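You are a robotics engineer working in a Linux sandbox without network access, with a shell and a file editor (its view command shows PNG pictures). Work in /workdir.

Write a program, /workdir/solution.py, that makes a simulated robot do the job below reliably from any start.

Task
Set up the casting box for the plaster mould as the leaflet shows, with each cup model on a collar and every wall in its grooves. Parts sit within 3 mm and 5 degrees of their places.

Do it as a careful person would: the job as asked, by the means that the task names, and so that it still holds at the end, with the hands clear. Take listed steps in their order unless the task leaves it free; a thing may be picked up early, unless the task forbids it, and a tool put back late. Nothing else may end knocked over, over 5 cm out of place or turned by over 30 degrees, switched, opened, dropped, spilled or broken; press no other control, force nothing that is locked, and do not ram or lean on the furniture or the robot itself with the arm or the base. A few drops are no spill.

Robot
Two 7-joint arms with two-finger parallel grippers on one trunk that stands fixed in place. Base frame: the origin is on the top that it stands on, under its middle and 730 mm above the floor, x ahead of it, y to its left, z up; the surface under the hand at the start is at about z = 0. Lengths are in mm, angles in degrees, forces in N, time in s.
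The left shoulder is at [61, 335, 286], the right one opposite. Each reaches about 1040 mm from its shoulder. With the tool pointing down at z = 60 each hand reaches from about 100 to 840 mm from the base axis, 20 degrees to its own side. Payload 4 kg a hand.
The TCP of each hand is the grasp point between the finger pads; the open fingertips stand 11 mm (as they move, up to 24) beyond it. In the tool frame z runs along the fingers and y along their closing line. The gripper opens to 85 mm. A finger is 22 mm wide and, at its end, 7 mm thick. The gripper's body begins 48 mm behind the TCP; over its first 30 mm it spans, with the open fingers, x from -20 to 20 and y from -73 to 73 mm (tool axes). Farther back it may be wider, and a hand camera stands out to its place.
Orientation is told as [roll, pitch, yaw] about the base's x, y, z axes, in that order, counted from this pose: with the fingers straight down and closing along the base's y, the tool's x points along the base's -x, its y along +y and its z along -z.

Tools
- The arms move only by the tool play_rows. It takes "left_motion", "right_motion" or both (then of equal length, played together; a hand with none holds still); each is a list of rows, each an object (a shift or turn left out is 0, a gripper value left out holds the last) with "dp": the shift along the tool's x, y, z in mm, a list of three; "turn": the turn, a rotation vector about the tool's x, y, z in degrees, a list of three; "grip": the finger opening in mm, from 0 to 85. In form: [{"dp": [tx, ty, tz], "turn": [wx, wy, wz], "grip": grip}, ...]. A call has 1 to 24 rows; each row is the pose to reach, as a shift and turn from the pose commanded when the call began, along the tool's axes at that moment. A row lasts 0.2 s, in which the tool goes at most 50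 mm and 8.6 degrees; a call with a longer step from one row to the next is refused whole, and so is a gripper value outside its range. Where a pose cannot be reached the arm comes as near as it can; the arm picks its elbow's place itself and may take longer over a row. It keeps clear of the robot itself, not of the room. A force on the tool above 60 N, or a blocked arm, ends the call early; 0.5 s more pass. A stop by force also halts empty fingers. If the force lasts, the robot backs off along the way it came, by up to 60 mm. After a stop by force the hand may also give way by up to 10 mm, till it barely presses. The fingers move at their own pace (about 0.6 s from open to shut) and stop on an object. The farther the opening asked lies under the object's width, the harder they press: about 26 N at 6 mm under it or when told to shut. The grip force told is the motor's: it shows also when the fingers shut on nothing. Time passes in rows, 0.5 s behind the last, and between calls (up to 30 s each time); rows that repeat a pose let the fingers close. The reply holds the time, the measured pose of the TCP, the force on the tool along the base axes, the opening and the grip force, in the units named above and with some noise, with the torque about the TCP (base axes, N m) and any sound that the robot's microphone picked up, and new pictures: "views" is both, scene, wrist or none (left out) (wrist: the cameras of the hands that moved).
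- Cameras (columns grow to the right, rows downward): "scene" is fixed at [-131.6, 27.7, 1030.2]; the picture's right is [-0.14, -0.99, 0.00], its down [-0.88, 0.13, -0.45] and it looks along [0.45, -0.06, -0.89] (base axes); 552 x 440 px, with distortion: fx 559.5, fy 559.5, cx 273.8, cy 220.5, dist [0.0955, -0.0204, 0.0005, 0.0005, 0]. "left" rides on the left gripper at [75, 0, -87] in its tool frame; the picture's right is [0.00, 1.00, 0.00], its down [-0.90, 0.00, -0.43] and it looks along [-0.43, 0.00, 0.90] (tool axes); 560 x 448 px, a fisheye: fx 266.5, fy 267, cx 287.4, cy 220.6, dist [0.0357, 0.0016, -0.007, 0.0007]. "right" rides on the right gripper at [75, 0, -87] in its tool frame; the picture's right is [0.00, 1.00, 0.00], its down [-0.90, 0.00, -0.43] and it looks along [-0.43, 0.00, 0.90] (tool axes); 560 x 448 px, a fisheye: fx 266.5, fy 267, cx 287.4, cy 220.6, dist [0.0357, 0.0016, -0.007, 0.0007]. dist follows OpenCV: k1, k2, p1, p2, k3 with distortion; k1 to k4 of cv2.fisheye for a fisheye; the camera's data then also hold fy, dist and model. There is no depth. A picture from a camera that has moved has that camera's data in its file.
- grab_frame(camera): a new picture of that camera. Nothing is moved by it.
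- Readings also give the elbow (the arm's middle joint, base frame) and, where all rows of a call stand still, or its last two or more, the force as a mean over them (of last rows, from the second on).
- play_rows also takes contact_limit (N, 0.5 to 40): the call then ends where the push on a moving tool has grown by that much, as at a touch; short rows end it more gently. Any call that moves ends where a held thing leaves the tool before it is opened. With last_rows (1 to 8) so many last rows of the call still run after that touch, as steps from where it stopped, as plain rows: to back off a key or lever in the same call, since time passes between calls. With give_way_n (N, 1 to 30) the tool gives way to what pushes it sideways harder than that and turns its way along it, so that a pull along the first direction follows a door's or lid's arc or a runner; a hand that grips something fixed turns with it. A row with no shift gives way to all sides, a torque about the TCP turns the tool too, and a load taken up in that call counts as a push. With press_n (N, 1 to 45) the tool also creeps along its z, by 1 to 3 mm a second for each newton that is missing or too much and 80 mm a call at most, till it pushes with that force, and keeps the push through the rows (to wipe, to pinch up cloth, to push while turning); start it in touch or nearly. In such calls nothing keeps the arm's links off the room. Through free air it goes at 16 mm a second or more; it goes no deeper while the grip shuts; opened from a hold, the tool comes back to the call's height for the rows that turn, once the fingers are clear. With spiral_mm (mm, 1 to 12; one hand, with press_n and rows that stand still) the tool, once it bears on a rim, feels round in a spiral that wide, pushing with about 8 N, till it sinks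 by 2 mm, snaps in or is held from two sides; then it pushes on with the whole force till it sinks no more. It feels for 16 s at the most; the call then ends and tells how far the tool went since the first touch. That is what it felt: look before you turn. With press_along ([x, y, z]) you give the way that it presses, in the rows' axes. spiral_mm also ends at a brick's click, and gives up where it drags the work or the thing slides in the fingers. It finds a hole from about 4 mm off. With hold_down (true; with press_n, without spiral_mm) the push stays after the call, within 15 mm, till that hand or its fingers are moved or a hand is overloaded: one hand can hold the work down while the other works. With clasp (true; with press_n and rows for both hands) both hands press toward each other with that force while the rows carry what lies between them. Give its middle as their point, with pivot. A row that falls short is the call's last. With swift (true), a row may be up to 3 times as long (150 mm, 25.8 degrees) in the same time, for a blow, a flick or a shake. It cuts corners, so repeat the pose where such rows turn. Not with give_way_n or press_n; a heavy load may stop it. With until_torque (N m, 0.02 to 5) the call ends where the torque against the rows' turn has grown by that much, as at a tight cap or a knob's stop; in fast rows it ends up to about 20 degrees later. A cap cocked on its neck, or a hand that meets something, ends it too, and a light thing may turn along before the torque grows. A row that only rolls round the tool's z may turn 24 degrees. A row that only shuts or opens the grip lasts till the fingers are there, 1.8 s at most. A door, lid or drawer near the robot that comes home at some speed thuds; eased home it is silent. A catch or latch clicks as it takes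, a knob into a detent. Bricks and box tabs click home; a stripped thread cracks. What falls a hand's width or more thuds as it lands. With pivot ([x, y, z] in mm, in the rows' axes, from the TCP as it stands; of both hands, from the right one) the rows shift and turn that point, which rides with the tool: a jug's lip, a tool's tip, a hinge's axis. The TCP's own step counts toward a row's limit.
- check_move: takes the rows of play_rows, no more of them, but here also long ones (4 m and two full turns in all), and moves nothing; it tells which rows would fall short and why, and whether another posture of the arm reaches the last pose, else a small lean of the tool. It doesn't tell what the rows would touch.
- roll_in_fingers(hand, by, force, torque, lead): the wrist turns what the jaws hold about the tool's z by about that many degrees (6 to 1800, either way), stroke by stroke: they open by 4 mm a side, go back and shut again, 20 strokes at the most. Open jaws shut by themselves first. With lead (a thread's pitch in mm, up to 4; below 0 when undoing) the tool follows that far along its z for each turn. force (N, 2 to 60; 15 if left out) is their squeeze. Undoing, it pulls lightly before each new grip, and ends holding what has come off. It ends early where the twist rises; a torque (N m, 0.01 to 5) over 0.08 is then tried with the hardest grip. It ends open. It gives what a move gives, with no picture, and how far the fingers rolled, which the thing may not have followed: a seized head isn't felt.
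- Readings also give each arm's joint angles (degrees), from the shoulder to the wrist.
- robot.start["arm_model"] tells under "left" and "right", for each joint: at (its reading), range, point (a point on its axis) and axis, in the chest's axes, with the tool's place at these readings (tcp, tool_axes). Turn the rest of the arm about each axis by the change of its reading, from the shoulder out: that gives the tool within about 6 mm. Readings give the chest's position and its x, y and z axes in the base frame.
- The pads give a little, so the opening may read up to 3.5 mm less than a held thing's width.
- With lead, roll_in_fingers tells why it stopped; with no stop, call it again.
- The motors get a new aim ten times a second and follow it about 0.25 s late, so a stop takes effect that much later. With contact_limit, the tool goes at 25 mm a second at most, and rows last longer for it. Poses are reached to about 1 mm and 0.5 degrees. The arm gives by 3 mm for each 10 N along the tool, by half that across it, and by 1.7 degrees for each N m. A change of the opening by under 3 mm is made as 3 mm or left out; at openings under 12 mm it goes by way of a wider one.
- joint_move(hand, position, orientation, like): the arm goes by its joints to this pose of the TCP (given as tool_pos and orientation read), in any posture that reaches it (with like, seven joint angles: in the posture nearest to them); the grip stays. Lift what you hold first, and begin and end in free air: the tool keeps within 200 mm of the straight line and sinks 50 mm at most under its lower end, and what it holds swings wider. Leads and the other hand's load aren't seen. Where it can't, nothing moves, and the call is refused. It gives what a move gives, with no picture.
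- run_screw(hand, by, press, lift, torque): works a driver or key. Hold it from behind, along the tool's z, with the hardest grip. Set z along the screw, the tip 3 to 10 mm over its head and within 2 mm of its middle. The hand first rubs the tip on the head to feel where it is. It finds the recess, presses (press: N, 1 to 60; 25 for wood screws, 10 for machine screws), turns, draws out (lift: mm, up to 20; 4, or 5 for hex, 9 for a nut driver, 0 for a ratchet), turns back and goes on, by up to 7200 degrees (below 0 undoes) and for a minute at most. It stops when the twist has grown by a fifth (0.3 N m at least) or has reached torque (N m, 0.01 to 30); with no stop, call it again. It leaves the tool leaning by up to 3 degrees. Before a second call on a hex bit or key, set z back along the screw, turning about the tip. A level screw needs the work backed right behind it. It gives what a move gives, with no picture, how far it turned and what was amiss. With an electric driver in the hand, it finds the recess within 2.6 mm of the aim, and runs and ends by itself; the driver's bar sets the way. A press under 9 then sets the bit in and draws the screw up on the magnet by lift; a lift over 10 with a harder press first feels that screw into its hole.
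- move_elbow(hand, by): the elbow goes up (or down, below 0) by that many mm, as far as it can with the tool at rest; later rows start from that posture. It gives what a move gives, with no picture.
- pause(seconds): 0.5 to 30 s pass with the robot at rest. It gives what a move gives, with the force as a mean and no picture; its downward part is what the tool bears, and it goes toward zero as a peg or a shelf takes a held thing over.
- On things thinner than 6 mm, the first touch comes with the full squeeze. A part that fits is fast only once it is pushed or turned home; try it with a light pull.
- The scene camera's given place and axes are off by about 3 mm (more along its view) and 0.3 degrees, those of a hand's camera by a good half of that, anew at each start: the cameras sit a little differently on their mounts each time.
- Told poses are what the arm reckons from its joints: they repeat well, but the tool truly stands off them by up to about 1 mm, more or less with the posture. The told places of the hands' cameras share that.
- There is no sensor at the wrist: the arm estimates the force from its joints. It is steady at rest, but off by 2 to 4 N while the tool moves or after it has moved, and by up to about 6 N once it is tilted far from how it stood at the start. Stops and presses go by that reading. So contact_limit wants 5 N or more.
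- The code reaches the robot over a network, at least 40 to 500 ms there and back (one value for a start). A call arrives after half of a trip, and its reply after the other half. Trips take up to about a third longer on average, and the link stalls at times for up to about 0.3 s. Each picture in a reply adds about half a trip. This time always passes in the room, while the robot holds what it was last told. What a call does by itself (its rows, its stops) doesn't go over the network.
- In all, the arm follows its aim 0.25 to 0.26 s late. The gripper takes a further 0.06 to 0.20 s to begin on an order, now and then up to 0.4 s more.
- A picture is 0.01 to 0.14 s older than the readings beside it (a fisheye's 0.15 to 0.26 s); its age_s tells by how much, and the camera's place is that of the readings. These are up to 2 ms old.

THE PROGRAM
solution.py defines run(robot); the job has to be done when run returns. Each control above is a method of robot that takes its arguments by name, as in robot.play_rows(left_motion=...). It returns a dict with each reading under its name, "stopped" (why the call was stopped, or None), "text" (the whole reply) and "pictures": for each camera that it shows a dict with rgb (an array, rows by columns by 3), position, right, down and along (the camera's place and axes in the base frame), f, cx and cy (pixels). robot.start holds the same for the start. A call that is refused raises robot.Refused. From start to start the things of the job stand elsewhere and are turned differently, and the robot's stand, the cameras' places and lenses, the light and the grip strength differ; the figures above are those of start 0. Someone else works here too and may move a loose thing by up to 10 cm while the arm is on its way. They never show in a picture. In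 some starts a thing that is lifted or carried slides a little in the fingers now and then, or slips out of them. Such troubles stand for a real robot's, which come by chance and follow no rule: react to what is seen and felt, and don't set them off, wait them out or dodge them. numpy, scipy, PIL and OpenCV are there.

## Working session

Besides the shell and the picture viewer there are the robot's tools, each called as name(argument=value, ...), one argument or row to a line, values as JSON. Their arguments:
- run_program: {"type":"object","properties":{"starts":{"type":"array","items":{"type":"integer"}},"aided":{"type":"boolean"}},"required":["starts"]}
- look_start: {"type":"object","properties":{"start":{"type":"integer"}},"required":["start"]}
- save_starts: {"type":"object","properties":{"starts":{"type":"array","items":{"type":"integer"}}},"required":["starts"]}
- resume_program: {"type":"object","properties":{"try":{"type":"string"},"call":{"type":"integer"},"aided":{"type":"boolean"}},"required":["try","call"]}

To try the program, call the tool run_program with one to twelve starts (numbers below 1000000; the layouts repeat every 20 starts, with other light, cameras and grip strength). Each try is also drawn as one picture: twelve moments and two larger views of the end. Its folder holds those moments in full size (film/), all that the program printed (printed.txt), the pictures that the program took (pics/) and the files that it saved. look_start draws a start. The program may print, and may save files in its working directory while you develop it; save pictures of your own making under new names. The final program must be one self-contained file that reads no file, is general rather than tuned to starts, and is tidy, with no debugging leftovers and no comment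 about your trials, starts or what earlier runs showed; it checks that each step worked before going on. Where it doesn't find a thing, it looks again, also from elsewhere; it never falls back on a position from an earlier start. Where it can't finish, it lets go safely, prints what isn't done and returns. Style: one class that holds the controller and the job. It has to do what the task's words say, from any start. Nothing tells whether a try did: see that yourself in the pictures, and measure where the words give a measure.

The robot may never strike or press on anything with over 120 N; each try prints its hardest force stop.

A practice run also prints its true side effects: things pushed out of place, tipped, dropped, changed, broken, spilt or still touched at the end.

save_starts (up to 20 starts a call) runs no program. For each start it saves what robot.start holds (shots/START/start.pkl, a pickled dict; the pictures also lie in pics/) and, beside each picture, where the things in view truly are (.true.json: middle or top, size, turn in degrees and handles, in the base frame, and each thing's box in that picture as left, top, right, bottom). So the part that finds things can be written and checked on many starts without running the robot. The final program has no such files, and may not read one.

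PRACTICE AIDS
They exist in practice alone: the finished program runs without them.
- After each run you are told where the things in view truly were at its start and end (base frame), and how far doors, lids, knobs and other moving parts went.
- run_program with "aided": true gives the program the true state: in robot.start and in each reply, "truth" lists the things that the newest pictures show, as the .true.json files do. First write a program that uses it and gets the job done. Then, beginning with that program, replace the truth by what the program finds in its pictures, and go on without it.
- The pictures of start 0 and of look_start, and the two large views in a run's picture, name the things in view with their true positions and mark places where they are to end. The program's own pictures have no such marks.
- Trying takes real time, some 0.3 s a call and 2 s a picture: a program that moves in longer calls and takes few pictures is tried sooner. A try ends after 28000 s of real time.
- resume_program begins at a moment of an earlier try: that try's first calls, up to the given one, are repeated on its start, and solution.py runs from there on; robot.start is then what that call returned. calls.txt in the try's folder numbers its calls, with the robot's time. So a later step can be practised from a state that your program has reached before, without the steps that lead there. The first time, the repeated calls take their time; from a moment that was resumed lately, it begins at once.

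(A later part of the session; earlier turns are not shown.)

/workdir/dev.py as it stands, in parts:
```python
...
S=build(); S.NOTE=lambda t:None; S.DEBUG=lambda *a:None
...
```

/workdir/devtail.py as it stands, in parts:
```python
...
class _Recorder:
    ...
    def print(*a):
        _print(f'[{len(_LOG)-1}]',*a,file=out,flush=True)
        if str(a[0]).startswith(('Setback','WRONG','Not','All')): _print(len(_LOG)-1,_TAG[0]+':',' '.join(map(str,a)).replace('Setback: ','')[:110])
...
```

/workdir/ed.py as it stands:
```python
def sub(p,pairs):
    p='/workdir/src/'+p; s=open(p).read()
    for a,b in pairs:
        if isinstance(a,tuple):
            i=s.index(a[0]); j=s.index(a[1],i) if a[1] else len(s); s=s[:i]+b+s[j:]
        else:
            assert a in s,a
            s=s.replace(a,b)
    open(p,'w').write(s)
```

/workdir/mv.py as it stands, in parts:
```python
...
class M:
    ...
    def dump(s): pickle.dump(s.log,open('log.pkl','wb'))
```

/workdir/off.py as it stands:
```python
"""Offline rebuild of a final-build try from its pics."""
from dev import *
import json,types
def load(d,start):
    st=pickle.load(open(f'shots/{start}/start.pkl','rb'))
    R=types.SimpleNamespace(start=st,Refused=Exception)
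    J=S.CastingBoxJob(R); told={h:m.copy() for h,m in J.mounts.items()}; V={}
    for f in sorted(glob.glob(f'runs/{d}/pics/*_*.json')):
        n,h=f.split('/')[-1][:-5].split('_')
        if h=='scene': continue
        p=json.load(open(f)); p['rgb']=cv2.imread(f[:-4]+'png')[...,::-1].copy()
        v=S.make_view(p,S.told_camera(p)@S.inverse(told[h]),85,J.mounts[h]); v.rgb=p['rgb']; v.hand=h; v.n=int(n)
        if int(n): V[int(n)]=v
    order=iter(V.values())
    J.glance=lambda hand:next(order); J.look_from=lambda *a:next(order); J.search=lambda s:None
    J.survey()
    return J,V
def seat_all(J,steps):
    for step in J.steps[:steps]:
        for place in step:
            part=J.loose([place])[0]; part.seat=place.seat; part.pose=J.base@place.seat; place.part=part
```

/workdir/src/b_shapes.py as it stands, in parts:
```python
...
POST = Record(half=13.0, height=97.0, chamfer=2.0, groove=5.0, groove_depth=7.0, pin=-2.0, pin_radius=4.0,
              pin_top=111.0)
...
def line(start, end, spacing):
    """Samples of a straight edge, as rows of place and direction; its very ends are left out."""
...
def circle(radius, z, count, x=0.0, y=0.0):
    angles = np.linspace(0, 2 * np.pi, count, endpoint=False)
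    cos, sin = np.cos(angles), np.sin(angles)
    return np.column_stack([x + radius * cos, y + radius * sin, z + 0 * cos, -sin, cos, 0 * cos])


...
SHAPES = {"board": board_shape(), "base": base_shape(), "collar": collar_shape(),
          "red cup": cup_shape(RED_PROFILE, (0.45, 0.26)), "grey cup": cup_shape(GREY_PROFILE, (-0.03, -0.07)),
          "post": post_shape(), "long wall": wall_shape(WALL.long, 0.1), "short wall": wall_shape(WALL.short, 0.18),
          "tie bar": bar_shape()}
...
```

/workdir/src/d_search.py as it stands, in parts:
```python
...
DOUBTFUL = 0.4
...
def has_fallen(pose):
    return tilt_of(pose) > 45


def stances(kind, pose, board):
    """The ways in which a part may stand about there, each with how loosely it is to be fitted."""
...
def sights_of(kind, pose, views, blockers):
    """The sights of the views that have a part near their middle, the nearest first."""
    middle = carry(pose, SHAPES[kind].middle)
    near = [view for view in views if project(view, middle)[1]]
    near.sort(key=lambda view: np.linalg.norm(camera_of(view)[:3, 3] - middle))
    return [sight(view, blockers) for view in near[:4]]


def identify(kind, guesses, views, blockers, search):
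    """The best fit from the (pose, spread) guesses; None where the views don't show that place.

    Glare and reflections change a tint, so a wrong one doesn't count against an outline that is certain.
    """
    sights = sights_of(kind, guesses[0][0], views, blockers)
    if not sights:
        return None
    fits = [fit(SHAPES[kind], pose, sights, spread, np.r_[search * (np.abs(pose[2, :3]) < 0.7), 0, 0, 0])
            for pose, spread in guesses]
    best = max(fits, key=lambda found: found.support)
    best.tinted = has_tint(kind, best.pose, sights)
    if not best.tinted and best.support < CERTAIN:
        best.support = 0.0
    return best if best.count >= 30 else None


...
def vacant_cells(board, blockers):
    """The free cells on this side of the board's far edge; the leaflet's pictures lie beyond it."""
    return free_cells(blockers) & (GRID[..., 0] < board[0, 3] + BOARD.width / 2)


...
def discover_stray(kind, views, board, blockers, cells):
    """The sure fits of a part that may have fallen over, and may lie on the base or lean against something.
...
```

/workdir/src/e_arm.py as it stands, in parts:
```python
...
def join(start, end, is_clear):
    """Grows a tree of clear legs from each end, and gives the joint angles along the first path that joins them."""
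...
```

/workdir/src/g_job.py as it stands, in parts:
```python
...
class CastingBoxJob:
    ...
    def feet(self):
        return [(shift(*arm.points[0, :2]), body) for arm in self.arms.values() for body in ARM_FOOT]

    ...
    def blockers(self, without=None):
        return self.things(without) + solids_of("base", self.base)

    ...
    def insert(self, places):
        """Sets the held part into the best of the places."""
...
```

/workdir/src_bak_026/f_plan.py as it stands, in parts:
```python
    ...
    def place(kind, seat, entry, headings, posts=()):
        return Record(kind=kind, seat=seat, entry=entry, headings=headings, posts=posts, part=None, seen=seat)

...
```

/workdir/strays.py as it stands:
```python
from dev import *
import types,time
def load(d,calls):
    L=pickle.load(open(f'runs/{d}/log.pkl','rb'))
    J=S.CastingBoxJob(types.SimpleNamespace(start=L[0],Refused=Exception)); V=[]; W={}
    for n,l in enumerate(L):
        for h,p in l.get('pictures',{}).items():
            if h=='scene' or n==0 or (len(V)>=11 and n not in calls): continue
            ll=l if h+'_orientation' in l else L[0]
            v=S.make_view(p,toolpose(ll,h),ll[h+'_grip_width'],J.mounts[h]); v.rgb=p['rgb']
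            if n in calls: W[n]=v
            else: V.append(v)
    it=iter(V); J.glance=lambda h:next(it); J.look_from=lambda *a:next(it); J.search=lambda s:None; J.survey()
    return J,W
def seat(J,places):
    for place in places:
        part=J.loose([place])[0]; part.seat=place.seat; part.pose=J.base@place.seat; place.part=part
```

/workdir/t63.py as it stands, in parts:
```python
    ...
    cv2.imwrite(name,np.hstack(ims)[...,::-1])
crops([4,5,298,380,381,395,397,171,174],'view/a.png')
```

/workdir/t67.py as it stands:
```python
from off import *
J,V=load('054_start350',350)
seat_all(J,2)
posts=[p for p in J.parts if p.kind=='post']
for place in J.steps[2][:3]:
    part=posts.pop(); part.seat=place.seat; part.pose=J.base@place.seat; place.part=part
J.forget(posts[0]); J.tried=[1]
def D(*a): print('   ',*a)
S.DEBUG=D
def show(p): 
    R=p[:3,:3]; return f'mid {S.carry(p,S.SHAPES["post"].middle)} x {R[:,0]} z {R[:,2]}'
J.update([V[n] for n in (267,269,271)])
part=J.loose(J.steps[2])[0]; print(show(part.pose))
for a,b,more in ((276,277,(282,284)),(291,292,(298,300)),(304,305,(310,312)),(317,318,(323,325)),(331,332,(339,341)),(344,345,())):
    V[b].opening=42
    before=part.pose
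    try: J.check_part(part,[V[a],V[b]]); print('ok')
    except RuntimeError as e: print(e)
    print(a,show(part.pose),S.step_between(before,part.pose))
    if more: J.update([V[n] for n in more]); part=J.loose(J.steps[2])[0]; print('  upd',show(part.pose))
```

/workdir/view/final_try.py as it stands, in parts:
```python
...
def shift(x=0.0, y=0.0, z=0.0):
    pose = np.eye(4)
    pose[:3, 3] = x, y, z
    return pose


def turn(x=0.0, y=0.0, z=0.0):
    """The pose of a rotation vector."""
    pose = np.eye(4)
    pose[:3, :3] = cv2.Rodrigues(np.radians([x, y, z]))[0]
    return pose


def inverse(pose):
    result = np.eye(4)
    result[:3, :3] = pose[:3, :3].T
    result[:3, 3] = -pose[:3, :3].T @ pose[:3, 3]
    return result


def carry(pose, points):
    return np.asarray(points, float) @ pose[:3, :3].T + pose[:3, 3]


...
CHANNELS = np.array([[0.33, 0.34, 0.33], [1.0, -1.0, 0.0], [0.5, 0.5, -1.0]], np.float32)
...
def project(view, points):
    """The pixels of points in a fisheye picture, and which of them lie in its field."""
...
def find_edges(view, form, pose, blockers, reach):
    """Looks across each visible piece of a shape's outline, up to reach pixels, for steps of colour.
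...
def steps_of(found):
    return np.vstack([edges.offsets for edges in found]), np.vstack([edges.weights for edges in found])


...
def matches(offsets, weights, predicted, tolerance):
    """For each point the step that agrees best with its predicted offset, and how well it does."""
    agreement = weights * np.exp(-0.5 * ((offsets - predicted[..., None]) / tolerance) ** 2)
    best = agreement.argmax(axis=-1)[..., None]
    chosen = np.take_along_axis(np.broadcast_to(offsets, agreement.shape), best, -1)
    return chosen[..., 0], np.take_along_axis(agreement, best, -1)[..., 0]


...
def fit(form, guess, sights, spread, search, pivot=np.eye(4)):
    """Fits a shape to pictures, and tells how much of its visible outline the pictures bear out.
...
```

```bash
cd /workdir && for d in 040_start1 040_start2 040_start5 040_start9 041_start0 041_start12 041_start3 041_start7 028_start2 028_start3 028_start7 028_start10 029_start10 029_start14 029_start17 029_start18; do echo "== $d: $(grep -c . runs/$d/printed.txt)"; grep -i "setback\|not done\|All parts" runs/$d/printed.txt | cut -c1-90 | uniq -c | head -6; done; cat probe_drop.py probe_topple.py | head -60
```

```text
== 040_start1: 14
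      1 177 search: Not done: red cup, post, post, post, post, long wall, long wall, short wall, s
== 040_start2: 13
      1 302 approach grey cup: Not done: grey cup, post, post, post, post, long wall, long wall, s
== 040_start5: 24
      1 416 search: Not done: post, long wall, long wall, short wall, short wall, tie bar, tie bar
== 040_start9: 21
      1 340 search: Not done: post, post, long wall, long wall, short wall, short wall, tie bar, t
== 041_start0: 20
      1 269 recover: Not done: post, post, long wall, long wall, short wall, short wall, tie bar, 
== 041_start12: 11
      1 200 search: Not done: grey cup, post, post, post, post, long wall, long wall, short wall, 
== 041_start3: 17
      1 246 search: Not done: post, post, post, long wall, long wall, short wall, short wall, tie 
== 041_start7: 20
      1 439 check: All parts are in their places.
== 028_start2: 16
      1 400 search: Not done: post, long wall, long wall, short wall, short wall, tie bar, tie bar
== 028_start3: 13
      1 522 check: Not done: red cup, post, post, post, post, long wall, long wall, short wall, sh
== 028_start7: 13
      1 255 search: Not done: post, long wall, long wall, short wall, short wall, tie bar, tie bar
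== 028_start10: 9
      1 539 check: All parts are in their places.
== 029_start10: 12
      1 564 check: All parts are in their places.
== 029_start14: 6
      1 38 grip post: Setback the right hand fell short: its way is barred
      1 50 approach grey cup: Setback the grey cup is not where it was
      1 397 check: All parts are in their places.
== 029_start17: 14
      1 53 approach red cup: Setback the red cup is not where it was
      1 300 search: Not done: post, long wall, long wall, short wall, short wall, tie bar, tie bar
== 029_start18: 13
      1 458 check: Not done: grey cup, post, post, post, post, long wall, long wall, short wall, s


def run(robot):
    job = CastingBoxJob(robot)
    job.survey()
    job.rise_ = job.rise
    todo = [p for k in ("post", "red cup", "grey cup", "short wall", "long wall", "tie bar") for p in job.parts if p.kind == k]
    heights = dict(post=[40, 65, 90, 120])
    for part in todo:
        h = heights.setdefault(part.kind, [60, 100]).pop() if "cup" not in part.kind else 80
        hand = HANDS[int(part.pose[1, 3] < 0)]
        w = GRASPS[part.kind].width
        way = next((way for way in GRASPS[part.kind].ways if job.effort(hand, part.pose @ way.tool, w + 16, carry(way.grip, SHAPES[part.kind].skin), 60, True) < 60), None)
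        if way is None:
            continue
        try:
            job.pick(Record(hand=hand, part=part, way=way))
            job.slide(hand, shift(z=h) @ part.pose @ inverse(job.held.grip))
            job.held = None
            job.slide(hand, job.aims[hand], grip=w + 6)
            job.slide(hand, job.aims[hand], grip=w + 16, look=True)
            print("All dropped", part.kind, part.pose[:3, 3].round(), h)
        except RuntimeError as e:
            print("Setback", e)
            job.free_hand()
    NOTE("after")
    for lookout in LOOKOUTS:
        job.look_from(*lookout)
    for hand in HANDS:
        job.park(hand)


def run(robot):
    job = CastingBoxJob(robot)
    job.survey()
    pick = int(robot.start["left_tool_pos"][0] * 10) % 2
    posts = sorted([p for p in job.parts if p.kind == "post"], key=lambda p: p.pose[0, 3] - 0.3 * p.pose[1, 3])
    todo = posts[:1] + [p for p in job.parts if p.kind == ("red cup", "grey cup")[pick]]
    for part in todo:
        hand = HANDS[int(part.pose[1, 3] < 0)]
        w = GRASPS[part.kind].width
        way = next((way for way in GRASPS[part.kind].ways if job.effort(hand, part.pose @ way.tool, w + 16, carry(way.grip, SHAPES[part.kind].skin), 60, True) < 60), None)
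        if way is None:
            continue
        room = cv2.distanceTransform((free_cells(job.blockers(part) + job.bays + job.fixtures()[4:7] + job.fixtures()[-4:]) & (GRID[..., 0] > 150) & (GRID[..., 0] < job.board[0, 3] + 120) & (GRID[..., 1] < 0) & (GRID[..., 1] > -440)).astype(np.uint8), cv2.DIST_L2, 3)
        room[np.abs(board_edge(job.board, GRID)[0]) < 40] = 0
        spot = GRID[np.unravel_index(room.argmax(), room.shape)]
        floor = 12 * (board_edge(job.board, spot)[0] < 0)
        try:
            job.pick(Record(hand=hand, part=part, way=way))
            best = None
            for yaw in range(0, 360, 30):
                for s in (1, -1):
                    pose = shift(*spot, floor + 60) @ turn(z=yaw) @ turn(y=s * 62) @ shift(z=-SHAPES[part.kind].middle[2]) @ inverse(way.tool @ way.grip) @ way.tool
                    rest = way.tool
                    pose = shift(*spot, floor + 50) @ turn(z=yaw) @ TOOL_DOWN @ turn(y=s * 62) @ shift(z=-10)
                    e = job.effort(hand, pose, w + 16, carry(way.grip, SHAPES[part.kind].skin), 100, False)
                    if best is None or e < best[0]:
                        best = e, pose
            pose = best[1]
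```

```bash
cd /workdir && cat > t70.py <<'E'
from strays import *
import sys
for arg in sys.argv[1:]:
    d,kind=arg.split(':'); kind=kind.replace('_',' ')
    L=pickle.load(open(f'runs/{d}/log.pkl','rb'))
    calls=[n for n,l in enumerate(L) if l.get('pictures') and l.get('tag','').split(' ')[0] in('search','recover','approach')][-22:]
    J,W=load(d,calls); J.parts=[]
    S_=[n for n in calls if L[n]['tag']=='search']
    found=[]
    for i in range(len(S_)-2,-1,-2):
        found=[f for f in S.discover_stray(kind,[W[S_[i]],W[S_[i+1]]],J.board,J.blockers(),S.vacant_cells(J.board,J.feet()+J.bays)) if S.has_fallen(f.pose)]
        if found: break
    if not found: print(d,'none',flush=True); continue
    P=found[0].pose; print(d,kind,S_[i],S.carry(P,S.SHAPES[kind].middle).round(),P[:3,2],flush=True)
    G=S.stances(kind,P,J.board); old=new=''
    for n in calls:
        sights=S.sights_of(kind,P,[W[n]],[])
        if not sights: continue
        F=[S.fit(S.SHAPES[kind],p,sights,sp,np.r_[6*(np.abs(p[2,:3])<0.7),0,0,0]) for p,sp in G]
        a=np.argmax([f.support for f in F]); b=np.argmax([f.support*f.count**0.35 for f in F])
        if F[a].support>S.DOUBTFUL and F[a].count>30: old+=f' {a}'; new+=f' {b}'
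    print('   old',old,'\n   new',new,flush=True)
E
(timeout 570 python t70.py 041_start0:post 041_start3:post 041_start12:grey_cup 040_start1:red_cup 040_start2:grey_cup 040_start5:post > o1.txt 2>&1 & timeout 570 python t70.py 040_start9:post 028_start2:post 028_start3:red_cup 028_start7:post 029_start17:post 029_start18:grey_cup > o2.txt 2>&1; wait); cat o1.txt o2.txt | cut -c1-220
```

```text
041_start0 post 242 [ 365. -186.   28.] [ 0.24 -0.97 -0.08]
   old  1 2 4 5 5 2 4 7 6 6 4 0 5 4 6 0 2 0 3 
   new  1 2 3 0 3 2 4 1 6 6 5 1 3 3 6 2 2 0 3
041_start3 post 242 [ 266. -112.   44.] [-0.4  -0.92  0.02]
   old  6 6 0 3 0 3 0 3 0 0 
   new  6 6 0 3 0 3 0 3 0 2
041_start12 none
040_start1 red cup 173 [ 51. -84.  22.] [-0.51 -0.86 -0.1 ]
   old  0 0 0 0 0 0 0 0 
   new  0 0 0 0 0 0 0 0
040_start2 none
040_start5 post 404 [468. 113.  25.] [-0.66  0.75  0.01]
   old  3 2 5 0 3 5 0 1 5 3 5 1 5 0 5 
   new  5 5 5 5 5 5 5 5 5 5 5 5 5 5 5
040_start9 post 336 [ 261. -118.   39.] [-0.18 -0.95 -0.25]
   old  0 0 0 0 0 0 7 0 0 0 0 0 1 0 2 0 0 
   new  0 7 7 0 0 0 0 0 7 7 0 0 4 0 7 0 7
028_start2 post 357 [436. -66.  24.] [ 0.03 -1.    0.01]
   old  5 7 7 7 5 5 7 1 5 3 1 0 1 0 1 0 2 0 1 0 0 4 
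   new  7 7 7 7 4 5 7 4 0 4 1 4 1 4 1 4 2 4 1 4 0 4
028_start3 none
```

```bash
cd /workdir && cat > t71.py <<'E'
from strays import *
import sys,os
os.makedirs('cache/fallen',exist_ok=True)
for d in sys.argv[1:]:
    kind='post'
    L=pickle.load(open(f'runs/{d}/log.pkl','rb'))
    calls=[n for n,l in enumerate(L) if l.get('pictures') and l.get('tag','').split(' ')[0] in('search','recover','approach')][-22:]
    S_=[n for n in calls if L[n]['tag']=='search']; del L
    J,W=load(d,calls); J.parts=[]
    found=[]
    for i in range(len(S_)-2,-1,-2):
        found=[f for f in S.discover_stray(kind,[W[S_[i]],W[S_[i+1]]],J.board,J.blockers(),S.vacant_cells(J.board,J.feet()+J.bays)) if S.has_fallen(f.pose)]
        if found: break
    if not found: print(d,'none',flush=True); continue
    P=found[0].pose; print(d,S.carry(P,S.SHAPES[kind].middle).round(),P[:3,2],flush=True)
    pickle.dump((P,J.board,{n:dict(vars(v),channels=None,tints=None,field=None) for n,v in W.items()}),open(f'cache/fallen/{d}.pkl','wb'))
    del J,W
E
cat > t72.py <<'E'
from off import *
J,V=load('054_start350',350)
J.parts=[]
P=S.discover_stray('post',[V[267],V[269]],J.board,J.blockers(),S.vacant_cells(J.board,J.feet()+J.bays))[0].pose
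for b in (277,292,305,318,332,345,347): V[b].opening=42
pickle.dump((P,J.board,{n:dict(vars(v),channels=None,tints=None,field=None) for n,v in V.items() if 264<=n<=347}),open(f'cache/fallen/054_start350.pkl','wb'))
E
(for d in 041_start0 041_start3 040_start5 040_start9; do timeout 200 python t71.py $d; done > o1.txt 2>&1 & (for d in 028_start2 028_start7 029_start17; do timeout 200 python t71.py $d; done; python t72.py) > o2.txt 2>&1; wait); cat o1.txt o2.txt | cut -c1-220; ls cache/fallen
```

```text
041_start0 [ 365. -186.   28.] [ 0.24 -0.97 -0.08]
041_start3 [ 266. -112.   44.] [-0.4  -0.92  0.02]
040_start5 [468. 113.  25.] [-0.66  0.75  0.01]
040_start9 [ 261. -118.   39.] [-0.18 -0.95 -0.25]
028_start2 [436. -66.  24.] [ 0.03 -1.    0.01]
029_start17 [ 448. -117.   28.] [-0.12 -0.99 -0.02]
028_start2.pkl
029_start17.pkl
040_start5.pkl
040_start9.pkl
041_start0.pkl
041_start3.pkl
054_start350.pkl
```

```bash
cd /workdir && cat > fallen.py <<'E'
from dev import *
def get(d):
    P,board,W=pickle.load(open(f'cache/fallen/{d}.pkl','rb')); V={}
    for n,v in W.items():
        v=S.Record(**v); v.channels=v.rgb.astype(np.float32)@S.CHANNELS.T; V[n]=v
    return P,board,V
NAMES=[f.split('/')[-1][:-4] for f in sorted(glob.glob('cache/fallen/*.pkl'))]
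E
python - <<'E'
import sys; sys.path.insert(0,'/workdir')
from fallen import *
rows=[]
for d in NAMES:
    P,board,V=get(d); mid=S.carry(P,S.SHAPES['post'].middle); tip=S.carry(P,np.array([0,0,125.]))
    ns=[n for n,v in V.items() if S.project(v,mid)[1]]; ns=ns[::max(1,len(ns)//7)][:7]; row=[]
    for n in ns:
        v=V[n]; c=S.project(v,mid)[0].astype(int); im=np.ascontiguousarray(v.rgb).copy()
        cv2.circle(im,tuple(S.project(v,tip)[0].astype(int).tolist()),2,(255,0,255),-1)
        im=cv2.copyMakeBorder(im,110,110,110,110,cv2.BORDER_CONSTANT)[c[1]:c[1]+220,c[0]:c[0]+220].copy()
        cv2.putText(im,f'{d[:3]}_{d[9:]} {n}',(2,12),0,0.45,(255,255,0),1); row.append(im)
    rows.append(np.hstack(row+[row[0]*0]*(7-len(row))))
cv2.imwrite('view/a.png',np.vstack(rows)[...,::-1])
E
```

```text
(no output)
```

View /workdir/view/a.png

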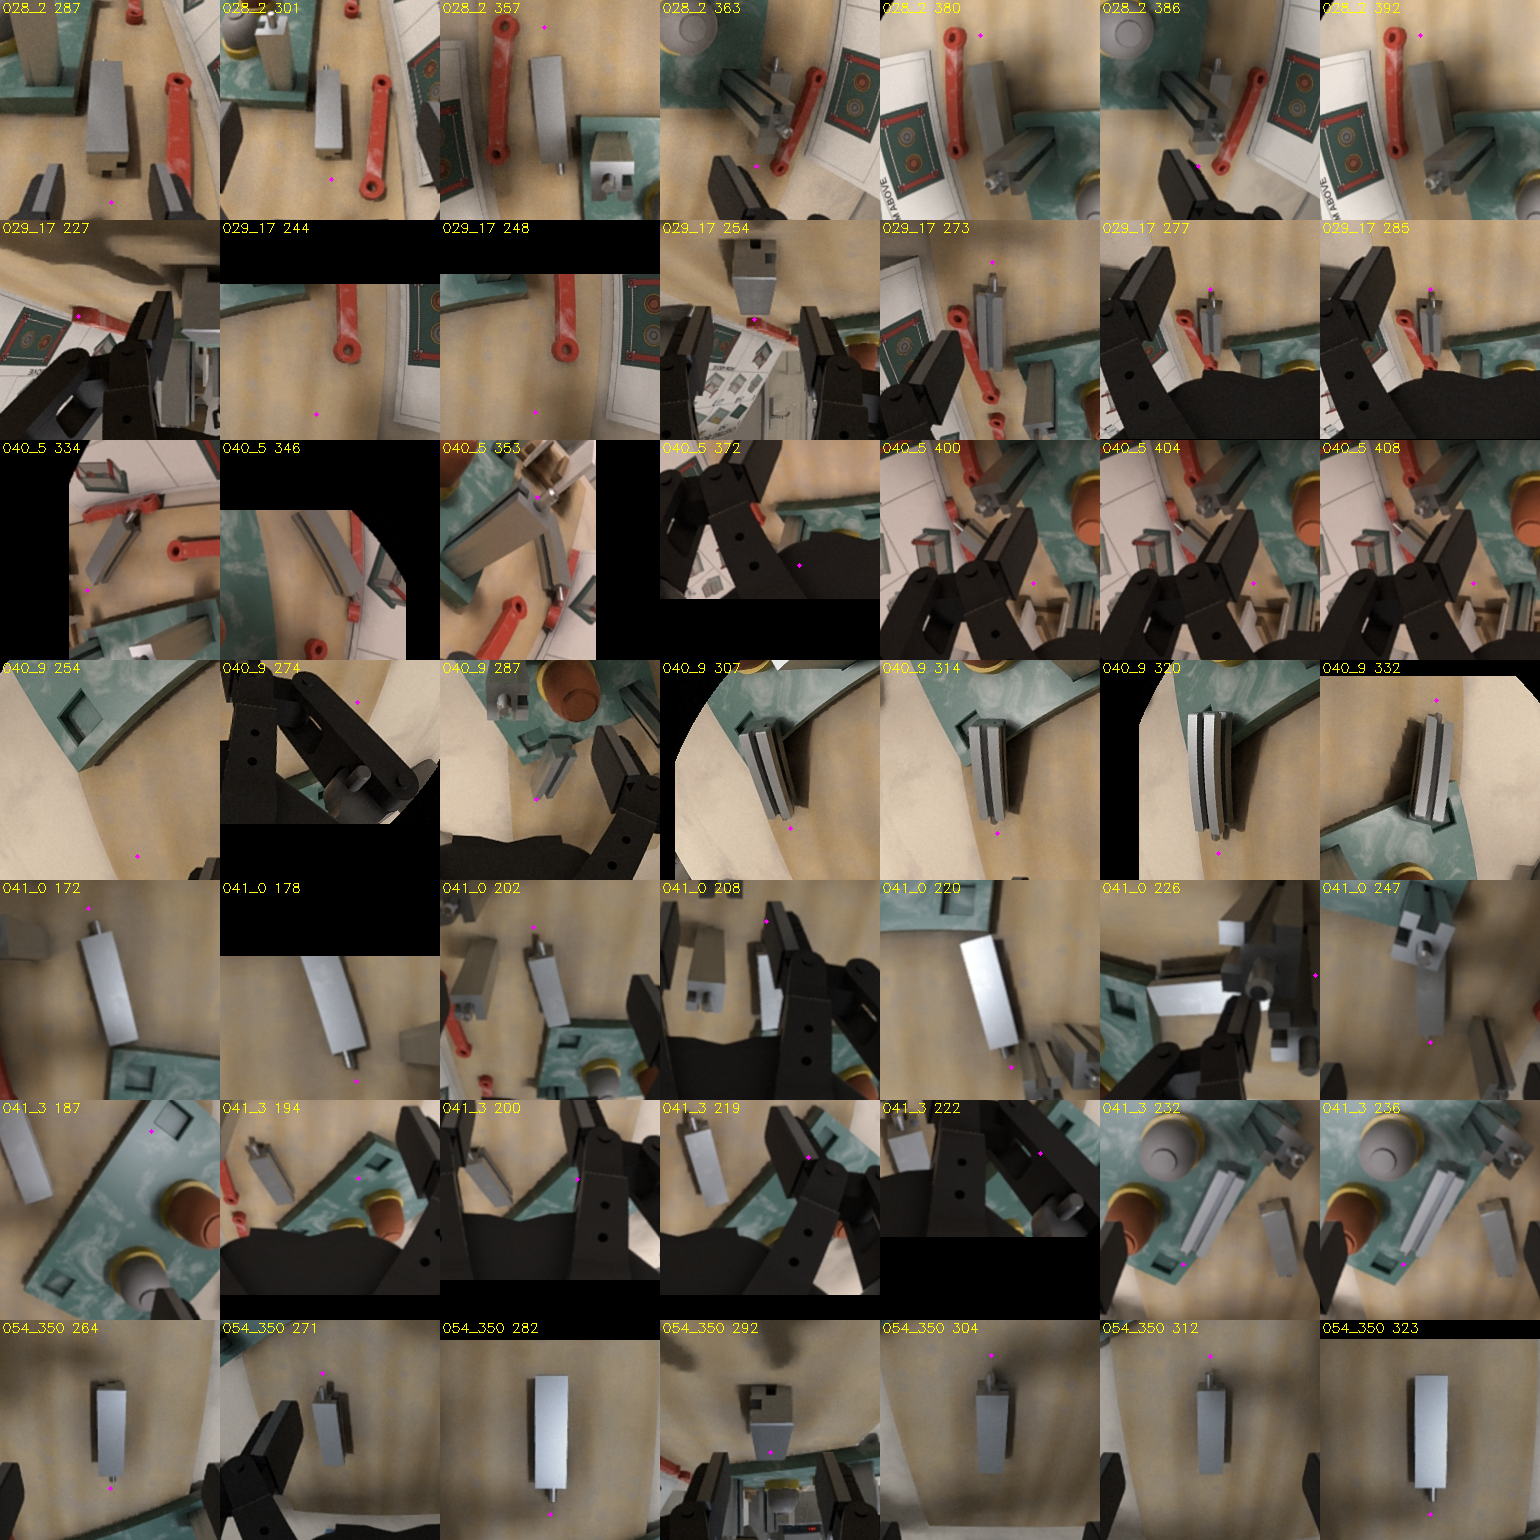

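```bash
cd /workdir && cat > t73.py <<'E'
from fallen import *
import sys,copy
SETS={'028_start2':(0,357,1),'029_start17':(273,999,0),'040_start5':(0,999,1),'040_start9':(287,999,0),'041_start0':(0,250,0),'041_start3':(232,999,0),'054_start350':(0,999,0)}
h,g,d=13.,5.,6.
top = [(-h, -h), (h, -h), (h, -g), (d, -g), (d, g), (h, g), (h, h), (g, h), (g, d), (-g, d), (-g, h), (-h, h)]
plain=S.SHAPES['post']; grooved=copy.copy(plain)
def path(pts): return [S.line((*a,0),(*b,0),1.5) for a,b in zip(pts,pts[1:])]
grooved.edges=np.vstack([plain.edges,*path(top[2:6]),*path(top[7:11])])
form={'plain':plain,'grooved':grooved}[sys.argv[1]]
out=[]
for name,(lo,hi,flip) in SETS.items():
    P,board,V=get(name); G=S.stances('post',P,board)
    if flip: G=G[4:]+G[:4]
    ns=[n for n in V if lo<=n<=hi and S.sights_of('post',P,[V[n]],[])]
    for group in [(n,) for n in ns]+list(zip(ns,ns[1:])):
        sights=S.sights_of('post',P,[V[n] for n in group],[])
        F=[S.fit(form,p,sights,sp,np.r_[6*(np.abs(p[2,:3])<0.7),0,0,0]) for p,sp in G]
        out.append((name,group,np.array([f.support for f in F]),np.array([f.count for f in F])))
pickle.dump(out,open(f't73_{sys.argv[1]}.pkl','wb'))
E
(python t73.py plain > o1.txt 2>&1 & python t73.py grooved > o2.txt 2>&1; wait); cat o1.txt o2.txt; cat > t74.py <<'E'
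import pickle,numpy as np,sys
for form in sys.argv[1:]:
    out=pickle.load(open(f't73_{form}.pkl','rb'))
    for w in (0,0.15,0.25,0.35,0.5):
        res={}
        for name,group,s,c in out:
            k=np.argmax(s*c**w)
            if s[k]>0.6 and c[k]>=30:
                r=res.setdefault((name[:3]+name[9:],len(group)),[0,0]); r[0]+=k>=4; r[1]+=1
        print(form,w,' '.join(f'{n}/{l}:{a}/{b}' for (n,l),(a,b) in res.items()),'| wrong',[sum(v[0] for k,v in res.items() if k[1]==l) for l in (1,2)])
E
python t74.py plain grooved; grep -n "^CONVINCING\|^DOUBTFUL\|^CERTAIN\|^TWO" src/*.py
```

```text
plain 0 0282/1:0/7 0282/2:0/6 02917/1:5/8 02917/2:6/7 0405/1:9/14 0405/2:12/13 0409/1:1/15 0409/2:0/15 0410/1:11/18 0410/2:13/18 0413/1:0/7 0413/2:0/6 054350/1:8/27 054350/2:10/26 | wrong [np.int64(34), np.int64(41)]
plain 0.15 0282/1:0/7 0282/2:0/6 02917/1:0/8 02917/2:0/7 0405/1:1/13 0405/2:0/13 0409/1:0/15 0409/2:0/15 0410/1:7/18 0410/2:11/18 0413/1:0/7 0413/2:0/6 054350/1:6/27 054350/2:5/26 | wrong [np.int64(14), np.int64(16)]
plain 0.25 0282/1:0/7 0282/2:0/6 02917/1:0/8 02917/2:0/7 0405/1:0/13 0405/2:0/13 0409/1:0/15 0409/2:0/15 0410/1:5/18 0410/2:9/18 0413/1:0/7 0413/2:0/6 054350/1:3/27 054350/2:1/26 | wrong [np.int64(8), np.int64(10)]
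plain 0.35 0282/1:0/7 0282/2:0/6 02917/1:0/8 02917/2:0/7 0405/1:0/13 0405/2:0/13 0409/1:5/14 0409/2:2/15 0410/1:5/18 0410/2:6/18 0413/1:0/7 0413/2:0/6 054350/1:1/27 054350/2:0/26 | wrong [np.int64(11), np.int64(8)]
plain 0.5 0282/1:3/7 0282/2:1/5 02917/1:0/8 02917/2:0/7 0405/1:0/13 0405/2:0/13 0409/1:11/14 0409/2:14/15 0410/1:4/18 0410/2:2/17 0413/1:0/7 0413/2:0/6 054350/1:2/27 054350/2:2/26 | wrong [np.int64(20), np.int64(19)]
grooved 0 0282/1:0/7 0282/2:0/6 02917/1:3/8 02917/2:0/7 0405/1:6/13 0405/2:2/13 0409/1:2/15 0409/2:0/15 0410/1:9/18 0410/2:8/17 0413/1:0/7 0413/2:0/6 054350/1:0/27 054350/2:2/26 | wrong [np.int64(20), np.int64(12)]
grooved 0.15 0282/1:0/7 0282/2:0/6 02917/1:0/8 02917/2:0/7 0405/1:0/13 0405/2:0/13 0409/1:3/15 0409/2:3/15 0410/1:7/18 0410/2:4/17 0413/1:0/7 0413/2:0/6 054350/1:1/27 054350/2:3/26 | wrong [np.int64(11), np.int64(10)]
grooved 0.25 0282/1:0/7 0282/2:0/6 02917/1:0/8 02917/2:0/7 0405/1:0/13 0405/2:0/13 0409/1:5/14 0409/2:4/15 0410/1:4/18 0410/2:3/17 0413/1:0/7 0413/2:0/6 054350/1:1/27 054350/2:3/26 | wrong [np.int64(10), np.int64(10)]
grooved 0.35 0282/1:0/7 0282/2:0/6 02917/1:0/8 02917/2:0/7 0405/1:0/13 0405/2:0/13 0409/1:7/14 0409/2:8/15 0410/1:5/18 0410/2:3/17 0413/1:0/7 0413/2:0/6 054350/1:1/27 054350/2:3/26 | wrong [np.int64(13), np.int64(14)]
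grooved 0.5 0282/1:4/7 0282/2:1/6 02917/1:0/8 02917/2:0/7 0405/1:0/13 0405/2:0/13 0409/1:11/14 0409/2:11/15 0410/1:3/18 0410/2:2/17 0413/1:0/7 0413/2:0/6 054350/1:2/27 054350/2:5/26 | wrong [np.int64(20), np.int64(19)]
src/d_search.py:7:CERTAIN = 0.7
src/d_search.py:8:CONVINCING = 0.5
src/d_search.py:9:DOUBTFUL = 0.4
src/d_search.py:10:TWO_OUTLINES = 140
```

```bash
cd /workdir && cat > t75.py <<'E'
from fallen import *
import sys,copy
SETS={'028_start2':(0,357,1),'029_start17':(273,999,0),'040_start5':(0,999,1),'040_start9':(287,999,0),'041_start0':(0,222,0),'041_start3':(232,999,0),'054_start350':(0,999,0)}
form=S.SHAPES['post']; out=[]
for name,(lo,hi,flip) in list(SETS.items())[int(sys.argv[1])::2]:
    P,board,V=get(name); G=S.stances('post',P,board)
    if flip: G=G[4:]+G[:4]
    ns=[n for n in V if lo<=n<=hi and S.sights_of('post',P,[V[n]],[])]
    for group in [(n,) for n in ns]+list(zip(ns,ns[1:])):
        sights=S.sights_of('post',P,[V[n] for n in group],[])
        F=[S.fit(form,p,sights,sp,np.r_[6*(np.abs(p[2,:3])<0.7),0,0,0]) for p,sp in G]
        E=[]
        for f in F:
            z,a=[],[]
            for v,_,bl in sights:
                e=S.find_edges(v,form,f.pose,bl,3)
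                if len(e.points): z.append(S.carry(S.inverse(f.pose),e.points)[:,2]); a.append(S.matches(e.offsets,e.weights,np.zeros(len(e.points)),1.0)[1])
            E.append((np.concatenate(z or [[]]),np.concatenate(a or [[]])))
        out.append((name,group,np.array([f.support for f in F]),np.array([f.count for f in F]),E))
pickle.dump(out,open(f't75_{sys.argv[1]}.pkl','wb'))
E
(python t75.py 0 > o1.txt 2>&1 & python t75.py 1 > o2.txt 2>&1; wait); cat o1.txt o2.txt; cat > t76.py <<'E'
import pickle,numpy as np,sys
out=pickle.load(open('t75_0.pkl','rb'))+pickle.load(open('t75_1.pkl','rb'))
def pin(E,b): return np.array([(a[z>97.5]-b).sum() for z,a in E])
rules={'old':lambda s,c,E:s,'w.2':lambda s,c,E:s*c**.2,'w.25':lambda s,c,E:s*c**.25,'w.3':lambda s,c,E:s*c**.3,'ev.5':lambda s,c,E:(s-.5)*c,'ev.6':lambda s,c,E:(s-.6)*c,
 'pin.3':lambda s,c,E:pin(E,.3),'pin.4':lambda s,c,E:pin(E,.4),'pin.5':lambda s,c,E:pin(E,.5),
 's+pin':lambda s,c,E:s+pin(E,.4)/c*3,'s+pin2':lambda s,c,E:s+pin(E,.3)/c*3,'w+pin':lambda s,c,E:(s+pin(E,.4)/c*2)*c**.15}
for key,rule in rules.items():
    res={}
    for name,group,s,c,E in out:
        k=np.argmax(rule(s,np.maximum(c,1),E))
        if s.max()>0.6 and c[s.argmax()]>=30:
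            r=res.setdefault((name[:3]+name[9:],len(group)),[0,0]); r[0]+=k>=4; r[1]+=1
    print(key.ljust(7),' '.join(f'{n}/{l}:{a}/{b}' for (n,l),(a,b) in res.items()),'| wrong',[int(sum(v[0] for k,v in res.items() if k[1]==l)) for l in (1,2)])
for name,group,s,c,E in out:
    if len(group)==2 and s.max()>.6:
        p=pin(E,.4); q=s*c**.25
        if p.argmax()>=4 or q.argmax()>=4: print(name,group,'pin',p[:4].max().round(1),p[4:].max().round(1),'w',(q[:4].max()/q[4:].max()).round(3))
E
python t76.py
```

```text
old     0282/1:0/7 0282/2:0/6 0405/1:9/14 0405/2:12/13 0410/1:9/13 0410/2:9/12 054350/1:8/27 054350/2:10/26 02917/1:5/8 02917/2:6/7 0409/1:1/15 0409/2:0/15 0413/1:0/7 0413/2:0/6 | wrong [32, 37]
w.2     0282/1:0/7 0282/2:0/6 0405/1:1/14 0405/2:0/13 0410/1:5/13 0410/2:8/12 054350/1:5/27 054350/2:3/26 02917/1:0/8 02917/2:0/7 0409/1:0/15 0409/2:0/15 0413/1:0/7 0413/2:0/6 | wrong [11, 11]
w.25    0282/1:0/7 0282/2:0/6 0405/1:0/14 0405/2:0/13 0410/1:5/13 0410/2:7/12 054350/1:3/27 054350/2:1/26 02917/1:0/8 02917/2:0/7 0409/1:0/15 0409/2:0/15 0413/1:0/7 0413/2:0/6 | wrong [8, 8]
w.3     0282/1:0/7 0282/2:0/6 0405/1:0/14 0405/2:0/13 0410/1:5/13 0410/2:7/12 054350/1:2/27 054350/2:0/26 02917/1:0/8 02917/2:0/7 0409/1:2/15 0409/2:1/15 0413/1:0/7 0413/2:0/6 | wrong [9, 8]
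ev.5    0282/1:1/7 0282/2:0/6 0405/1:0/14 0405/2:0/13 0410/1:5/13 0410/2:4/12 054350/1:1/27 054350/2:1/26 02917/1:0/8 02917/2:0/7 0409/1:3/15 0409/2:1/15 0413/1:0/7 0413/2:0/6 | wrong [10, 6]
ev.6    0282/1:0/7 0282/2:0/6 0405/1:2/14 0405/2:1/13 0410/1:5/13 0410/2:7/12 054350/1:2/27 054350/2:2/26 02917/1:0/8 02917/2:0/7 0409/1:0/15 0409/2:0/15 0413/1:0/7 0413/2:0/6 | wrong [9, 10]
pin.3   0282/1:0/7 0282/2:0/6 0405/1:0/14 0405/2:0/13 0410/1:0/13 0410/2:0/12 054350/1:2/27 054350/2:1/26 02917/1:1/8 02917/2:0/7 0409/1:4/15 0409/2:1/15 0413/1:0/7 0413/2:0/6 | wrong [7, 2]
pin.4   0282/1:0/7 0282/2:0/6 0405/1:0/14 0405/2:0/13 0410/1:0/13 0410/2:0/12 054350/1:3/27 054350/2:0/26 02917/1:1/8 02917/2:0/7 0409/1:3/15 0409/2:0/15 0413/1:0/7 0413/2:0/6 | wrong [7, 0]
pin.5   0282/1:0/7 0282/2:0/6 0405/1:5/14 0405/2:1/13 0410/1:0/13 0410/2:0/12 054350/1:1/27 054350/2:0/26 02917/1:1/8 02917/2:0/7 0409/1:2/15 0409/2:0/15 0413/1:0/7 0413/2:0/6 | wrong [9, 1]
s+pin   0282/1:0/7 0282/2:0/6 0405/1:7/14 0405/2:2/13 0410/1:5/13 0410/2:7/12 054350/1:2/27 054350/2:0/26 02917/1:2/8 02917/2:1/7 0409/1:0/15 0409/2:0/15 0413/1:0/7 0413/2:0/6 | wrong [16, 10]
s+pin2  0282/1:0/7 0282/2:0/6 0405/1:4/14 0405/2:2/13 0410/1:5/13 0410/2:4/12 054350/1:1/27 054350/2:0/26 02917/1:1/8 02917/2:0/7 0409/1:0/15 0409/2:0/15 0413/1:0/7 0413/2:0/6 | wrong [11, 6]
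w+pin   0282/1:0/7 0282/2:0/6 0405/1:0/14 0405/2:0/13 0410/1:5/13 0410/2:6/12 054350/1:1/27 054350/2:0/26 02917/1:0/8 02917/2:0/7 0409/1:0/15 0409/2:0/15 0413/1:0/7 0413/2:0/6 | wrong [6, 6]
041_start0 (197, 202) pin 6.3 0.8 w 0.962
041_start0 (202, 204) pin 8.2 -0.9 w 0.964
041_start0 (204, 207) pin 5.9 -0.6 w 0.982
041_start0 (207, 208) pin 2.2 0.0 w 0.923
041_start0 (208, 210) pin 0.0 0.0 w 0.952
041_start0 (210, 218) pin 4.1 0.8 w 0.961
041_start0 (218, 220) pin 7.8 -5.2 w 0.991
054_start350 (312, 317) pin 9.4 -6.0 w 0.993
```

```bash
cd /workdir && cat > t76.py <<'E'
import pickle,numpy as np,sys
out=pickle.load(open('t75_0.pkl','rb'))+pickle.load(open('t75_1.pkl','rb'))
def pin(E,b): return np.array([(a[z>97.5]-b).sum() for z,a in E])
side=np.r_[np.ones(4),-np.ones(4)]
for w in (0.03,0.05,0.1):
  for hy in (0,0.03,0.05,0.1,0.15):
    line=[]
    for prior in (1,-1):
        bad={1:0,2:0}; n={1:0,2:0}; loss=0
        for name,group,s,c,E in out:
            k=np.argmax(s+w*pin(E,.4)+hy*prior*side)
            if s.max()>0.6 and c[s.argmax()]>=30: bad[len(group)]+=int(k>=4); n[len(group)]+=1; loss=max(loss,s.max()-s[k])
        line.append(f'prior {prior}: single {bad[1]}/{n[1]} pair {bad[2]}/{n[2]} loss {loss:.2f}')
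    print(w,hy,*line)
E
python t76.py
```

```text
0.03 0 prior 1: single 12/91 pair 4/85 loss 0.11 prior -1: single 12/91 pair 4/85 loss 0.11
0.03 0.03 prior 1: single 4/91 pair 1/85 loss 0.12 prior -1: single 27/91 pair 9/85 loss 0.10
0.03 0.05 prior 1: single 3/91 pair 0/85 loss 0.16 prior -1: single 30/91 pair 10/85 loss 0.10
0.03 0.1 prior 1: single 0/91 pair 0/85 loss 0.18 prior -1: single 48/91 pair 29/85 loss 0.27
0.03 0.15 prior 1: single 0/91 pair 0/85 loss 0.18 prior -1: single 67/91 pair 41/85 loss 0.27
0.05 0 prior 1: single 10/91 pair 3/85 loss 0.12 prior -1: single 10/91 pair 3/85 loss 0.12
0.05 0.03 prior 1: single 3/91 pair 0/85 loss 0.16 prior -1: single 18/91 pair 5/85 loss 0.11
0.05 0.05 prior 1: single 2/91 pair 0/85 loss 0.17 prior -1: single 20/91 pair 7/85 loss 0.11
0.05 0.1 prior 1: single 0/91 pair 0/85 loss 0.18 prior -1: single 40/91 pair 11/85 loss 0.27
0.05 0.15 prior 1: single 0/91 pair 0/85 loss 0.18 prior -1: single 44/91 pair 24/85 loss 0.27
0.1 0 prior 1: single 6/91 pair 2/85 loss 0.27 prior -1: single 6/91 pair 2/85 loss 0.27
0.1 0.03 prior 1: single 2/91 pair 0/85 loss 0.17 prior -1: single 14/91 pair 3/85 loss 0.27
0.1 0.05 prior 1: single 2/91 pair 0/85 loss 0.17 prior -1: single 17/91 pair 5/85 loss 0.27
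0.1 0.1 prior 1: single 0/91 pair 0/85 loss 0.18 prior -1: single 24/91 pair 7/85 loss 0.27
0.1 0.15 prior 1: single 0/91 pair 0/85 loss 0.18 prior -1: single 36/91 pair 10/85 loss 0.27
```

```bash
cd /workdir && python - <<'E'
from ed import sub
sub('d_search.py',[('''def identify(kind, guesses, views, blockers, search):
    """The best fit from the (pose, spread) guesses; None where the views don't show that place.

    Glare and reflections change a tint, so a wrong one doesn't count against an outline that is certain.
    """
''','''def pin_evidence(pose, sights):
    """By how many points the sights bear out the outline of a post's pin; below 0 where they deny it."""
    found = [find_edges(view, SHAPES["post"], pose, blockers, 3) for view, _, blockers in sights]
    heights = carry(inverse(pose), np.vstack([edges.points for edges in found]))[:, 2]
    agreement = matches(*steps_of(found), np.zeros(len(heights)), 1.0)[1]
    return (agreement[heights > POST.height + 0.5] - DOUBTFUL).sum()


def identify(kind, guesses, views, blockers, search):
    """The best fit from the (pose, spread) guesses; None where the views don't show that place.

    The ends of a fallen post look alike but for the pin; where that is hidden, it stays at the end first guessed.
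    Glare and reflections change a tint, so a wrong one doesn't count against an outline that is certain.
    """
'''),
('''    best = max(fits, key=lambda found: found.support)
    best.tinted''','''    best = max(fits, key=lambda found: found.support)
    senses = [found.pose[:3, 2] @ guesses[0][0][:3, 2] for found in fits]
    if kind == "post" and min(senses) < 0:
        merits = [pin_evidence(found.pose, sights) + 10 * found.support + sense for found, sense in zip(fits, senses)]
        best.pose = fits[np.argmax(merits)].pose
    best.tinted''')])
E
python t67.py | cut -c1-150; cat > t77.py <<'E'
from fallen import *
SETS={'028_start2':(0,357,1),'029_start17':(273,999,0),'040_start5':(0,999,1),'040_start9':(287,999,0),'041_start0':(0,222,0),'041_start3':(232,999,0),'054_start350':(0,999,0)}
S.has_tint=lambda *a:True
for name,(lo,hi,flip) in SETS.items():
    P,board,V=get(name); axis=P[:3,2]*(1-2*flip)
    ns=[n for n in V if lo<=n<=hi and S.sights_of('post',P,[V[n]],[])][:12]
    mid=S.shift(*S.SHAPES['post'].middle)
    pose=P if flip else P@mid@S.turn(x=180)@S.inverse(mid); line=''
    for g in zip(ns[::2],ns[1::2]):
        f=S.identify('post',S.stances('post',pose,board),[V[n] for n in g],[],6)
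        if f and f.support>0.5: pose=f.pose
        line+=f' {pose[:3,2]@axis:+.0f}'
    print(name,line,flush=True)
E
python t77.py
```

```text
    base [-0.62  0.15  0.61  0.77  0.33 -0.01] 0.81 1690
    stray post [(array([ 309., -200.,   25.]), 90, np.float64(0.8), 475), (array([ 309., -200.,   25.]), 90, np.float64(0.8), 475)]
    found post [ 308.91 -248.72   25.18] 90 0.8
mid [ 309.08 -200.22   25.  ] x [0.01 0.   1.  ] z [ 0.  1. -0.]
    part [ -0.15   0.12   0.01  -0.11  -0.04 179.16] 0.86 94
    part [ -0.02   0.11  -0.26  -0.45  -0.01 179.  ] 0.84 202
ok
276 mid [ 309.27 -200.47   24.52] x [0.01 0.01 1.  ] z [ 0.    1.   -0.01] [-0.18  0.23 -0.25  0.03 -0.36 -0.  ]
    base [ 0.03 -0.08  0.21  0.04 -0.13 -0.05] 0.8 1526
  upd mid [ 309.1  -200.01   24.92] x [ 0. -0. -1.] z [ 0.  1. -0.]
    part [  0.64  -0.08   2.49   0.02  -0.01 -89.27] 0.88 120
    part [  0.95   0.1   -2.26   0.73  -0.63 -89.74] 0.88 247
ok
291 mid [ 309.14 -199.79   24.08] x [ 0.    0.01 -1.  ] z [0.   1.   0.01] [ 1.59  0.02  0.23  0.07 -0.88 -0.  ]
    base [ 0.49  0.66  0.04  0.3  -0.28 -0.48] 0.86 183
  upd mid [ 308.84 -200.26   23.84] x [ 1.   -0.   -0.01] z [0. 1. 0.]
    part [ 0.47 -1.75 -0.33 -0.17  0.09 -0.5 ] 0.91 120
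    part [ 0.15 -0.07  0.4   0.15 -0.08 -0.63] 0.9 233
ok
304 mid [ 309.49 -200.2    25.64] x [ 1.   -0.   -0.01] z [0. 1. 0.] [ 0.62 -1.82  0.07 -0.01  0.01 -0.  ]
    base [-0.45 -0.61 -0.02 -0.22  0.31  0.49] 0.82 1233
  upd mid [ 309.01 -200.28   25.01] x [ 1.   -0.   -0.01] z [ 0.    1.   -0.01]
    part [ 0.32  0.55  0.11  0.17 -0.34 89.1 ] 0.88 92
    part [ 0.06 -0.03 -0.28 -0.14  0.21 88.82] 0.83 201
ok
317 mid [ 309.34 -200.46   24.57] x [ 1.   -0.   -0.01] z [ 0.  1. -0.] [ 0.38  0.53 -0.17  0.1  -0.06 -0.  ]
    base [-0.01 -0.05 -0.19 -0.08 -0.02 -0.01] 0.81 1530
  upd mid [ 309.28 -200.15   24.87] x [ 0.01  0.01 -1.  ] z [0.   1.   0.01]
    part [  1.04   0.41   1.74   0.12  -0.26 -89.13] 0.87 120
    part [ -0.42  -0.1   -1.44   0.01   0.07 -89.15] 0.86 246
ok
331 mid [ 308.94 -199.85   24.41] x [ 0.01  0.01 -1.  ] z [0.   1.   0.01] [ 0.63  0.31  0.29 -0.03 -0.2   0.  ]
    base [ 0.48  0.55  0.12  0.21 -0.2  -0.44] 0.85 180
  upd mid [ 308.88 -200.4    24.14] x [ 1.   -0.   -0.01] z [0.   1.   0.01]
    part [-0.24 -0.56  0.46  0.38 -0.05  0.85] 0.87 110
    part [  0.16   0.62   0.05   1.34   1.2  -89.22] 0.84 242
ok
344 mid [ 308.71 -199.92   25.78] x [ 1.    0.   -0.01] z [0.   1.   0.04] [-0.08  0.06  0.52  2.   -0.13 -0.  ]
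028_start2  +1 +1 +1
029_start17  +1 +1 +1 +1
040_start5  -1 +1 +1 +1 +1 +1
040_start9  -1 +1 +1 +1 +1 +1
041_start0  +1 +1 +1 +1 +1 +1
041_start3  +1 +1 +1
054_start350  +1 +1 +1 +1 +1 +1
```

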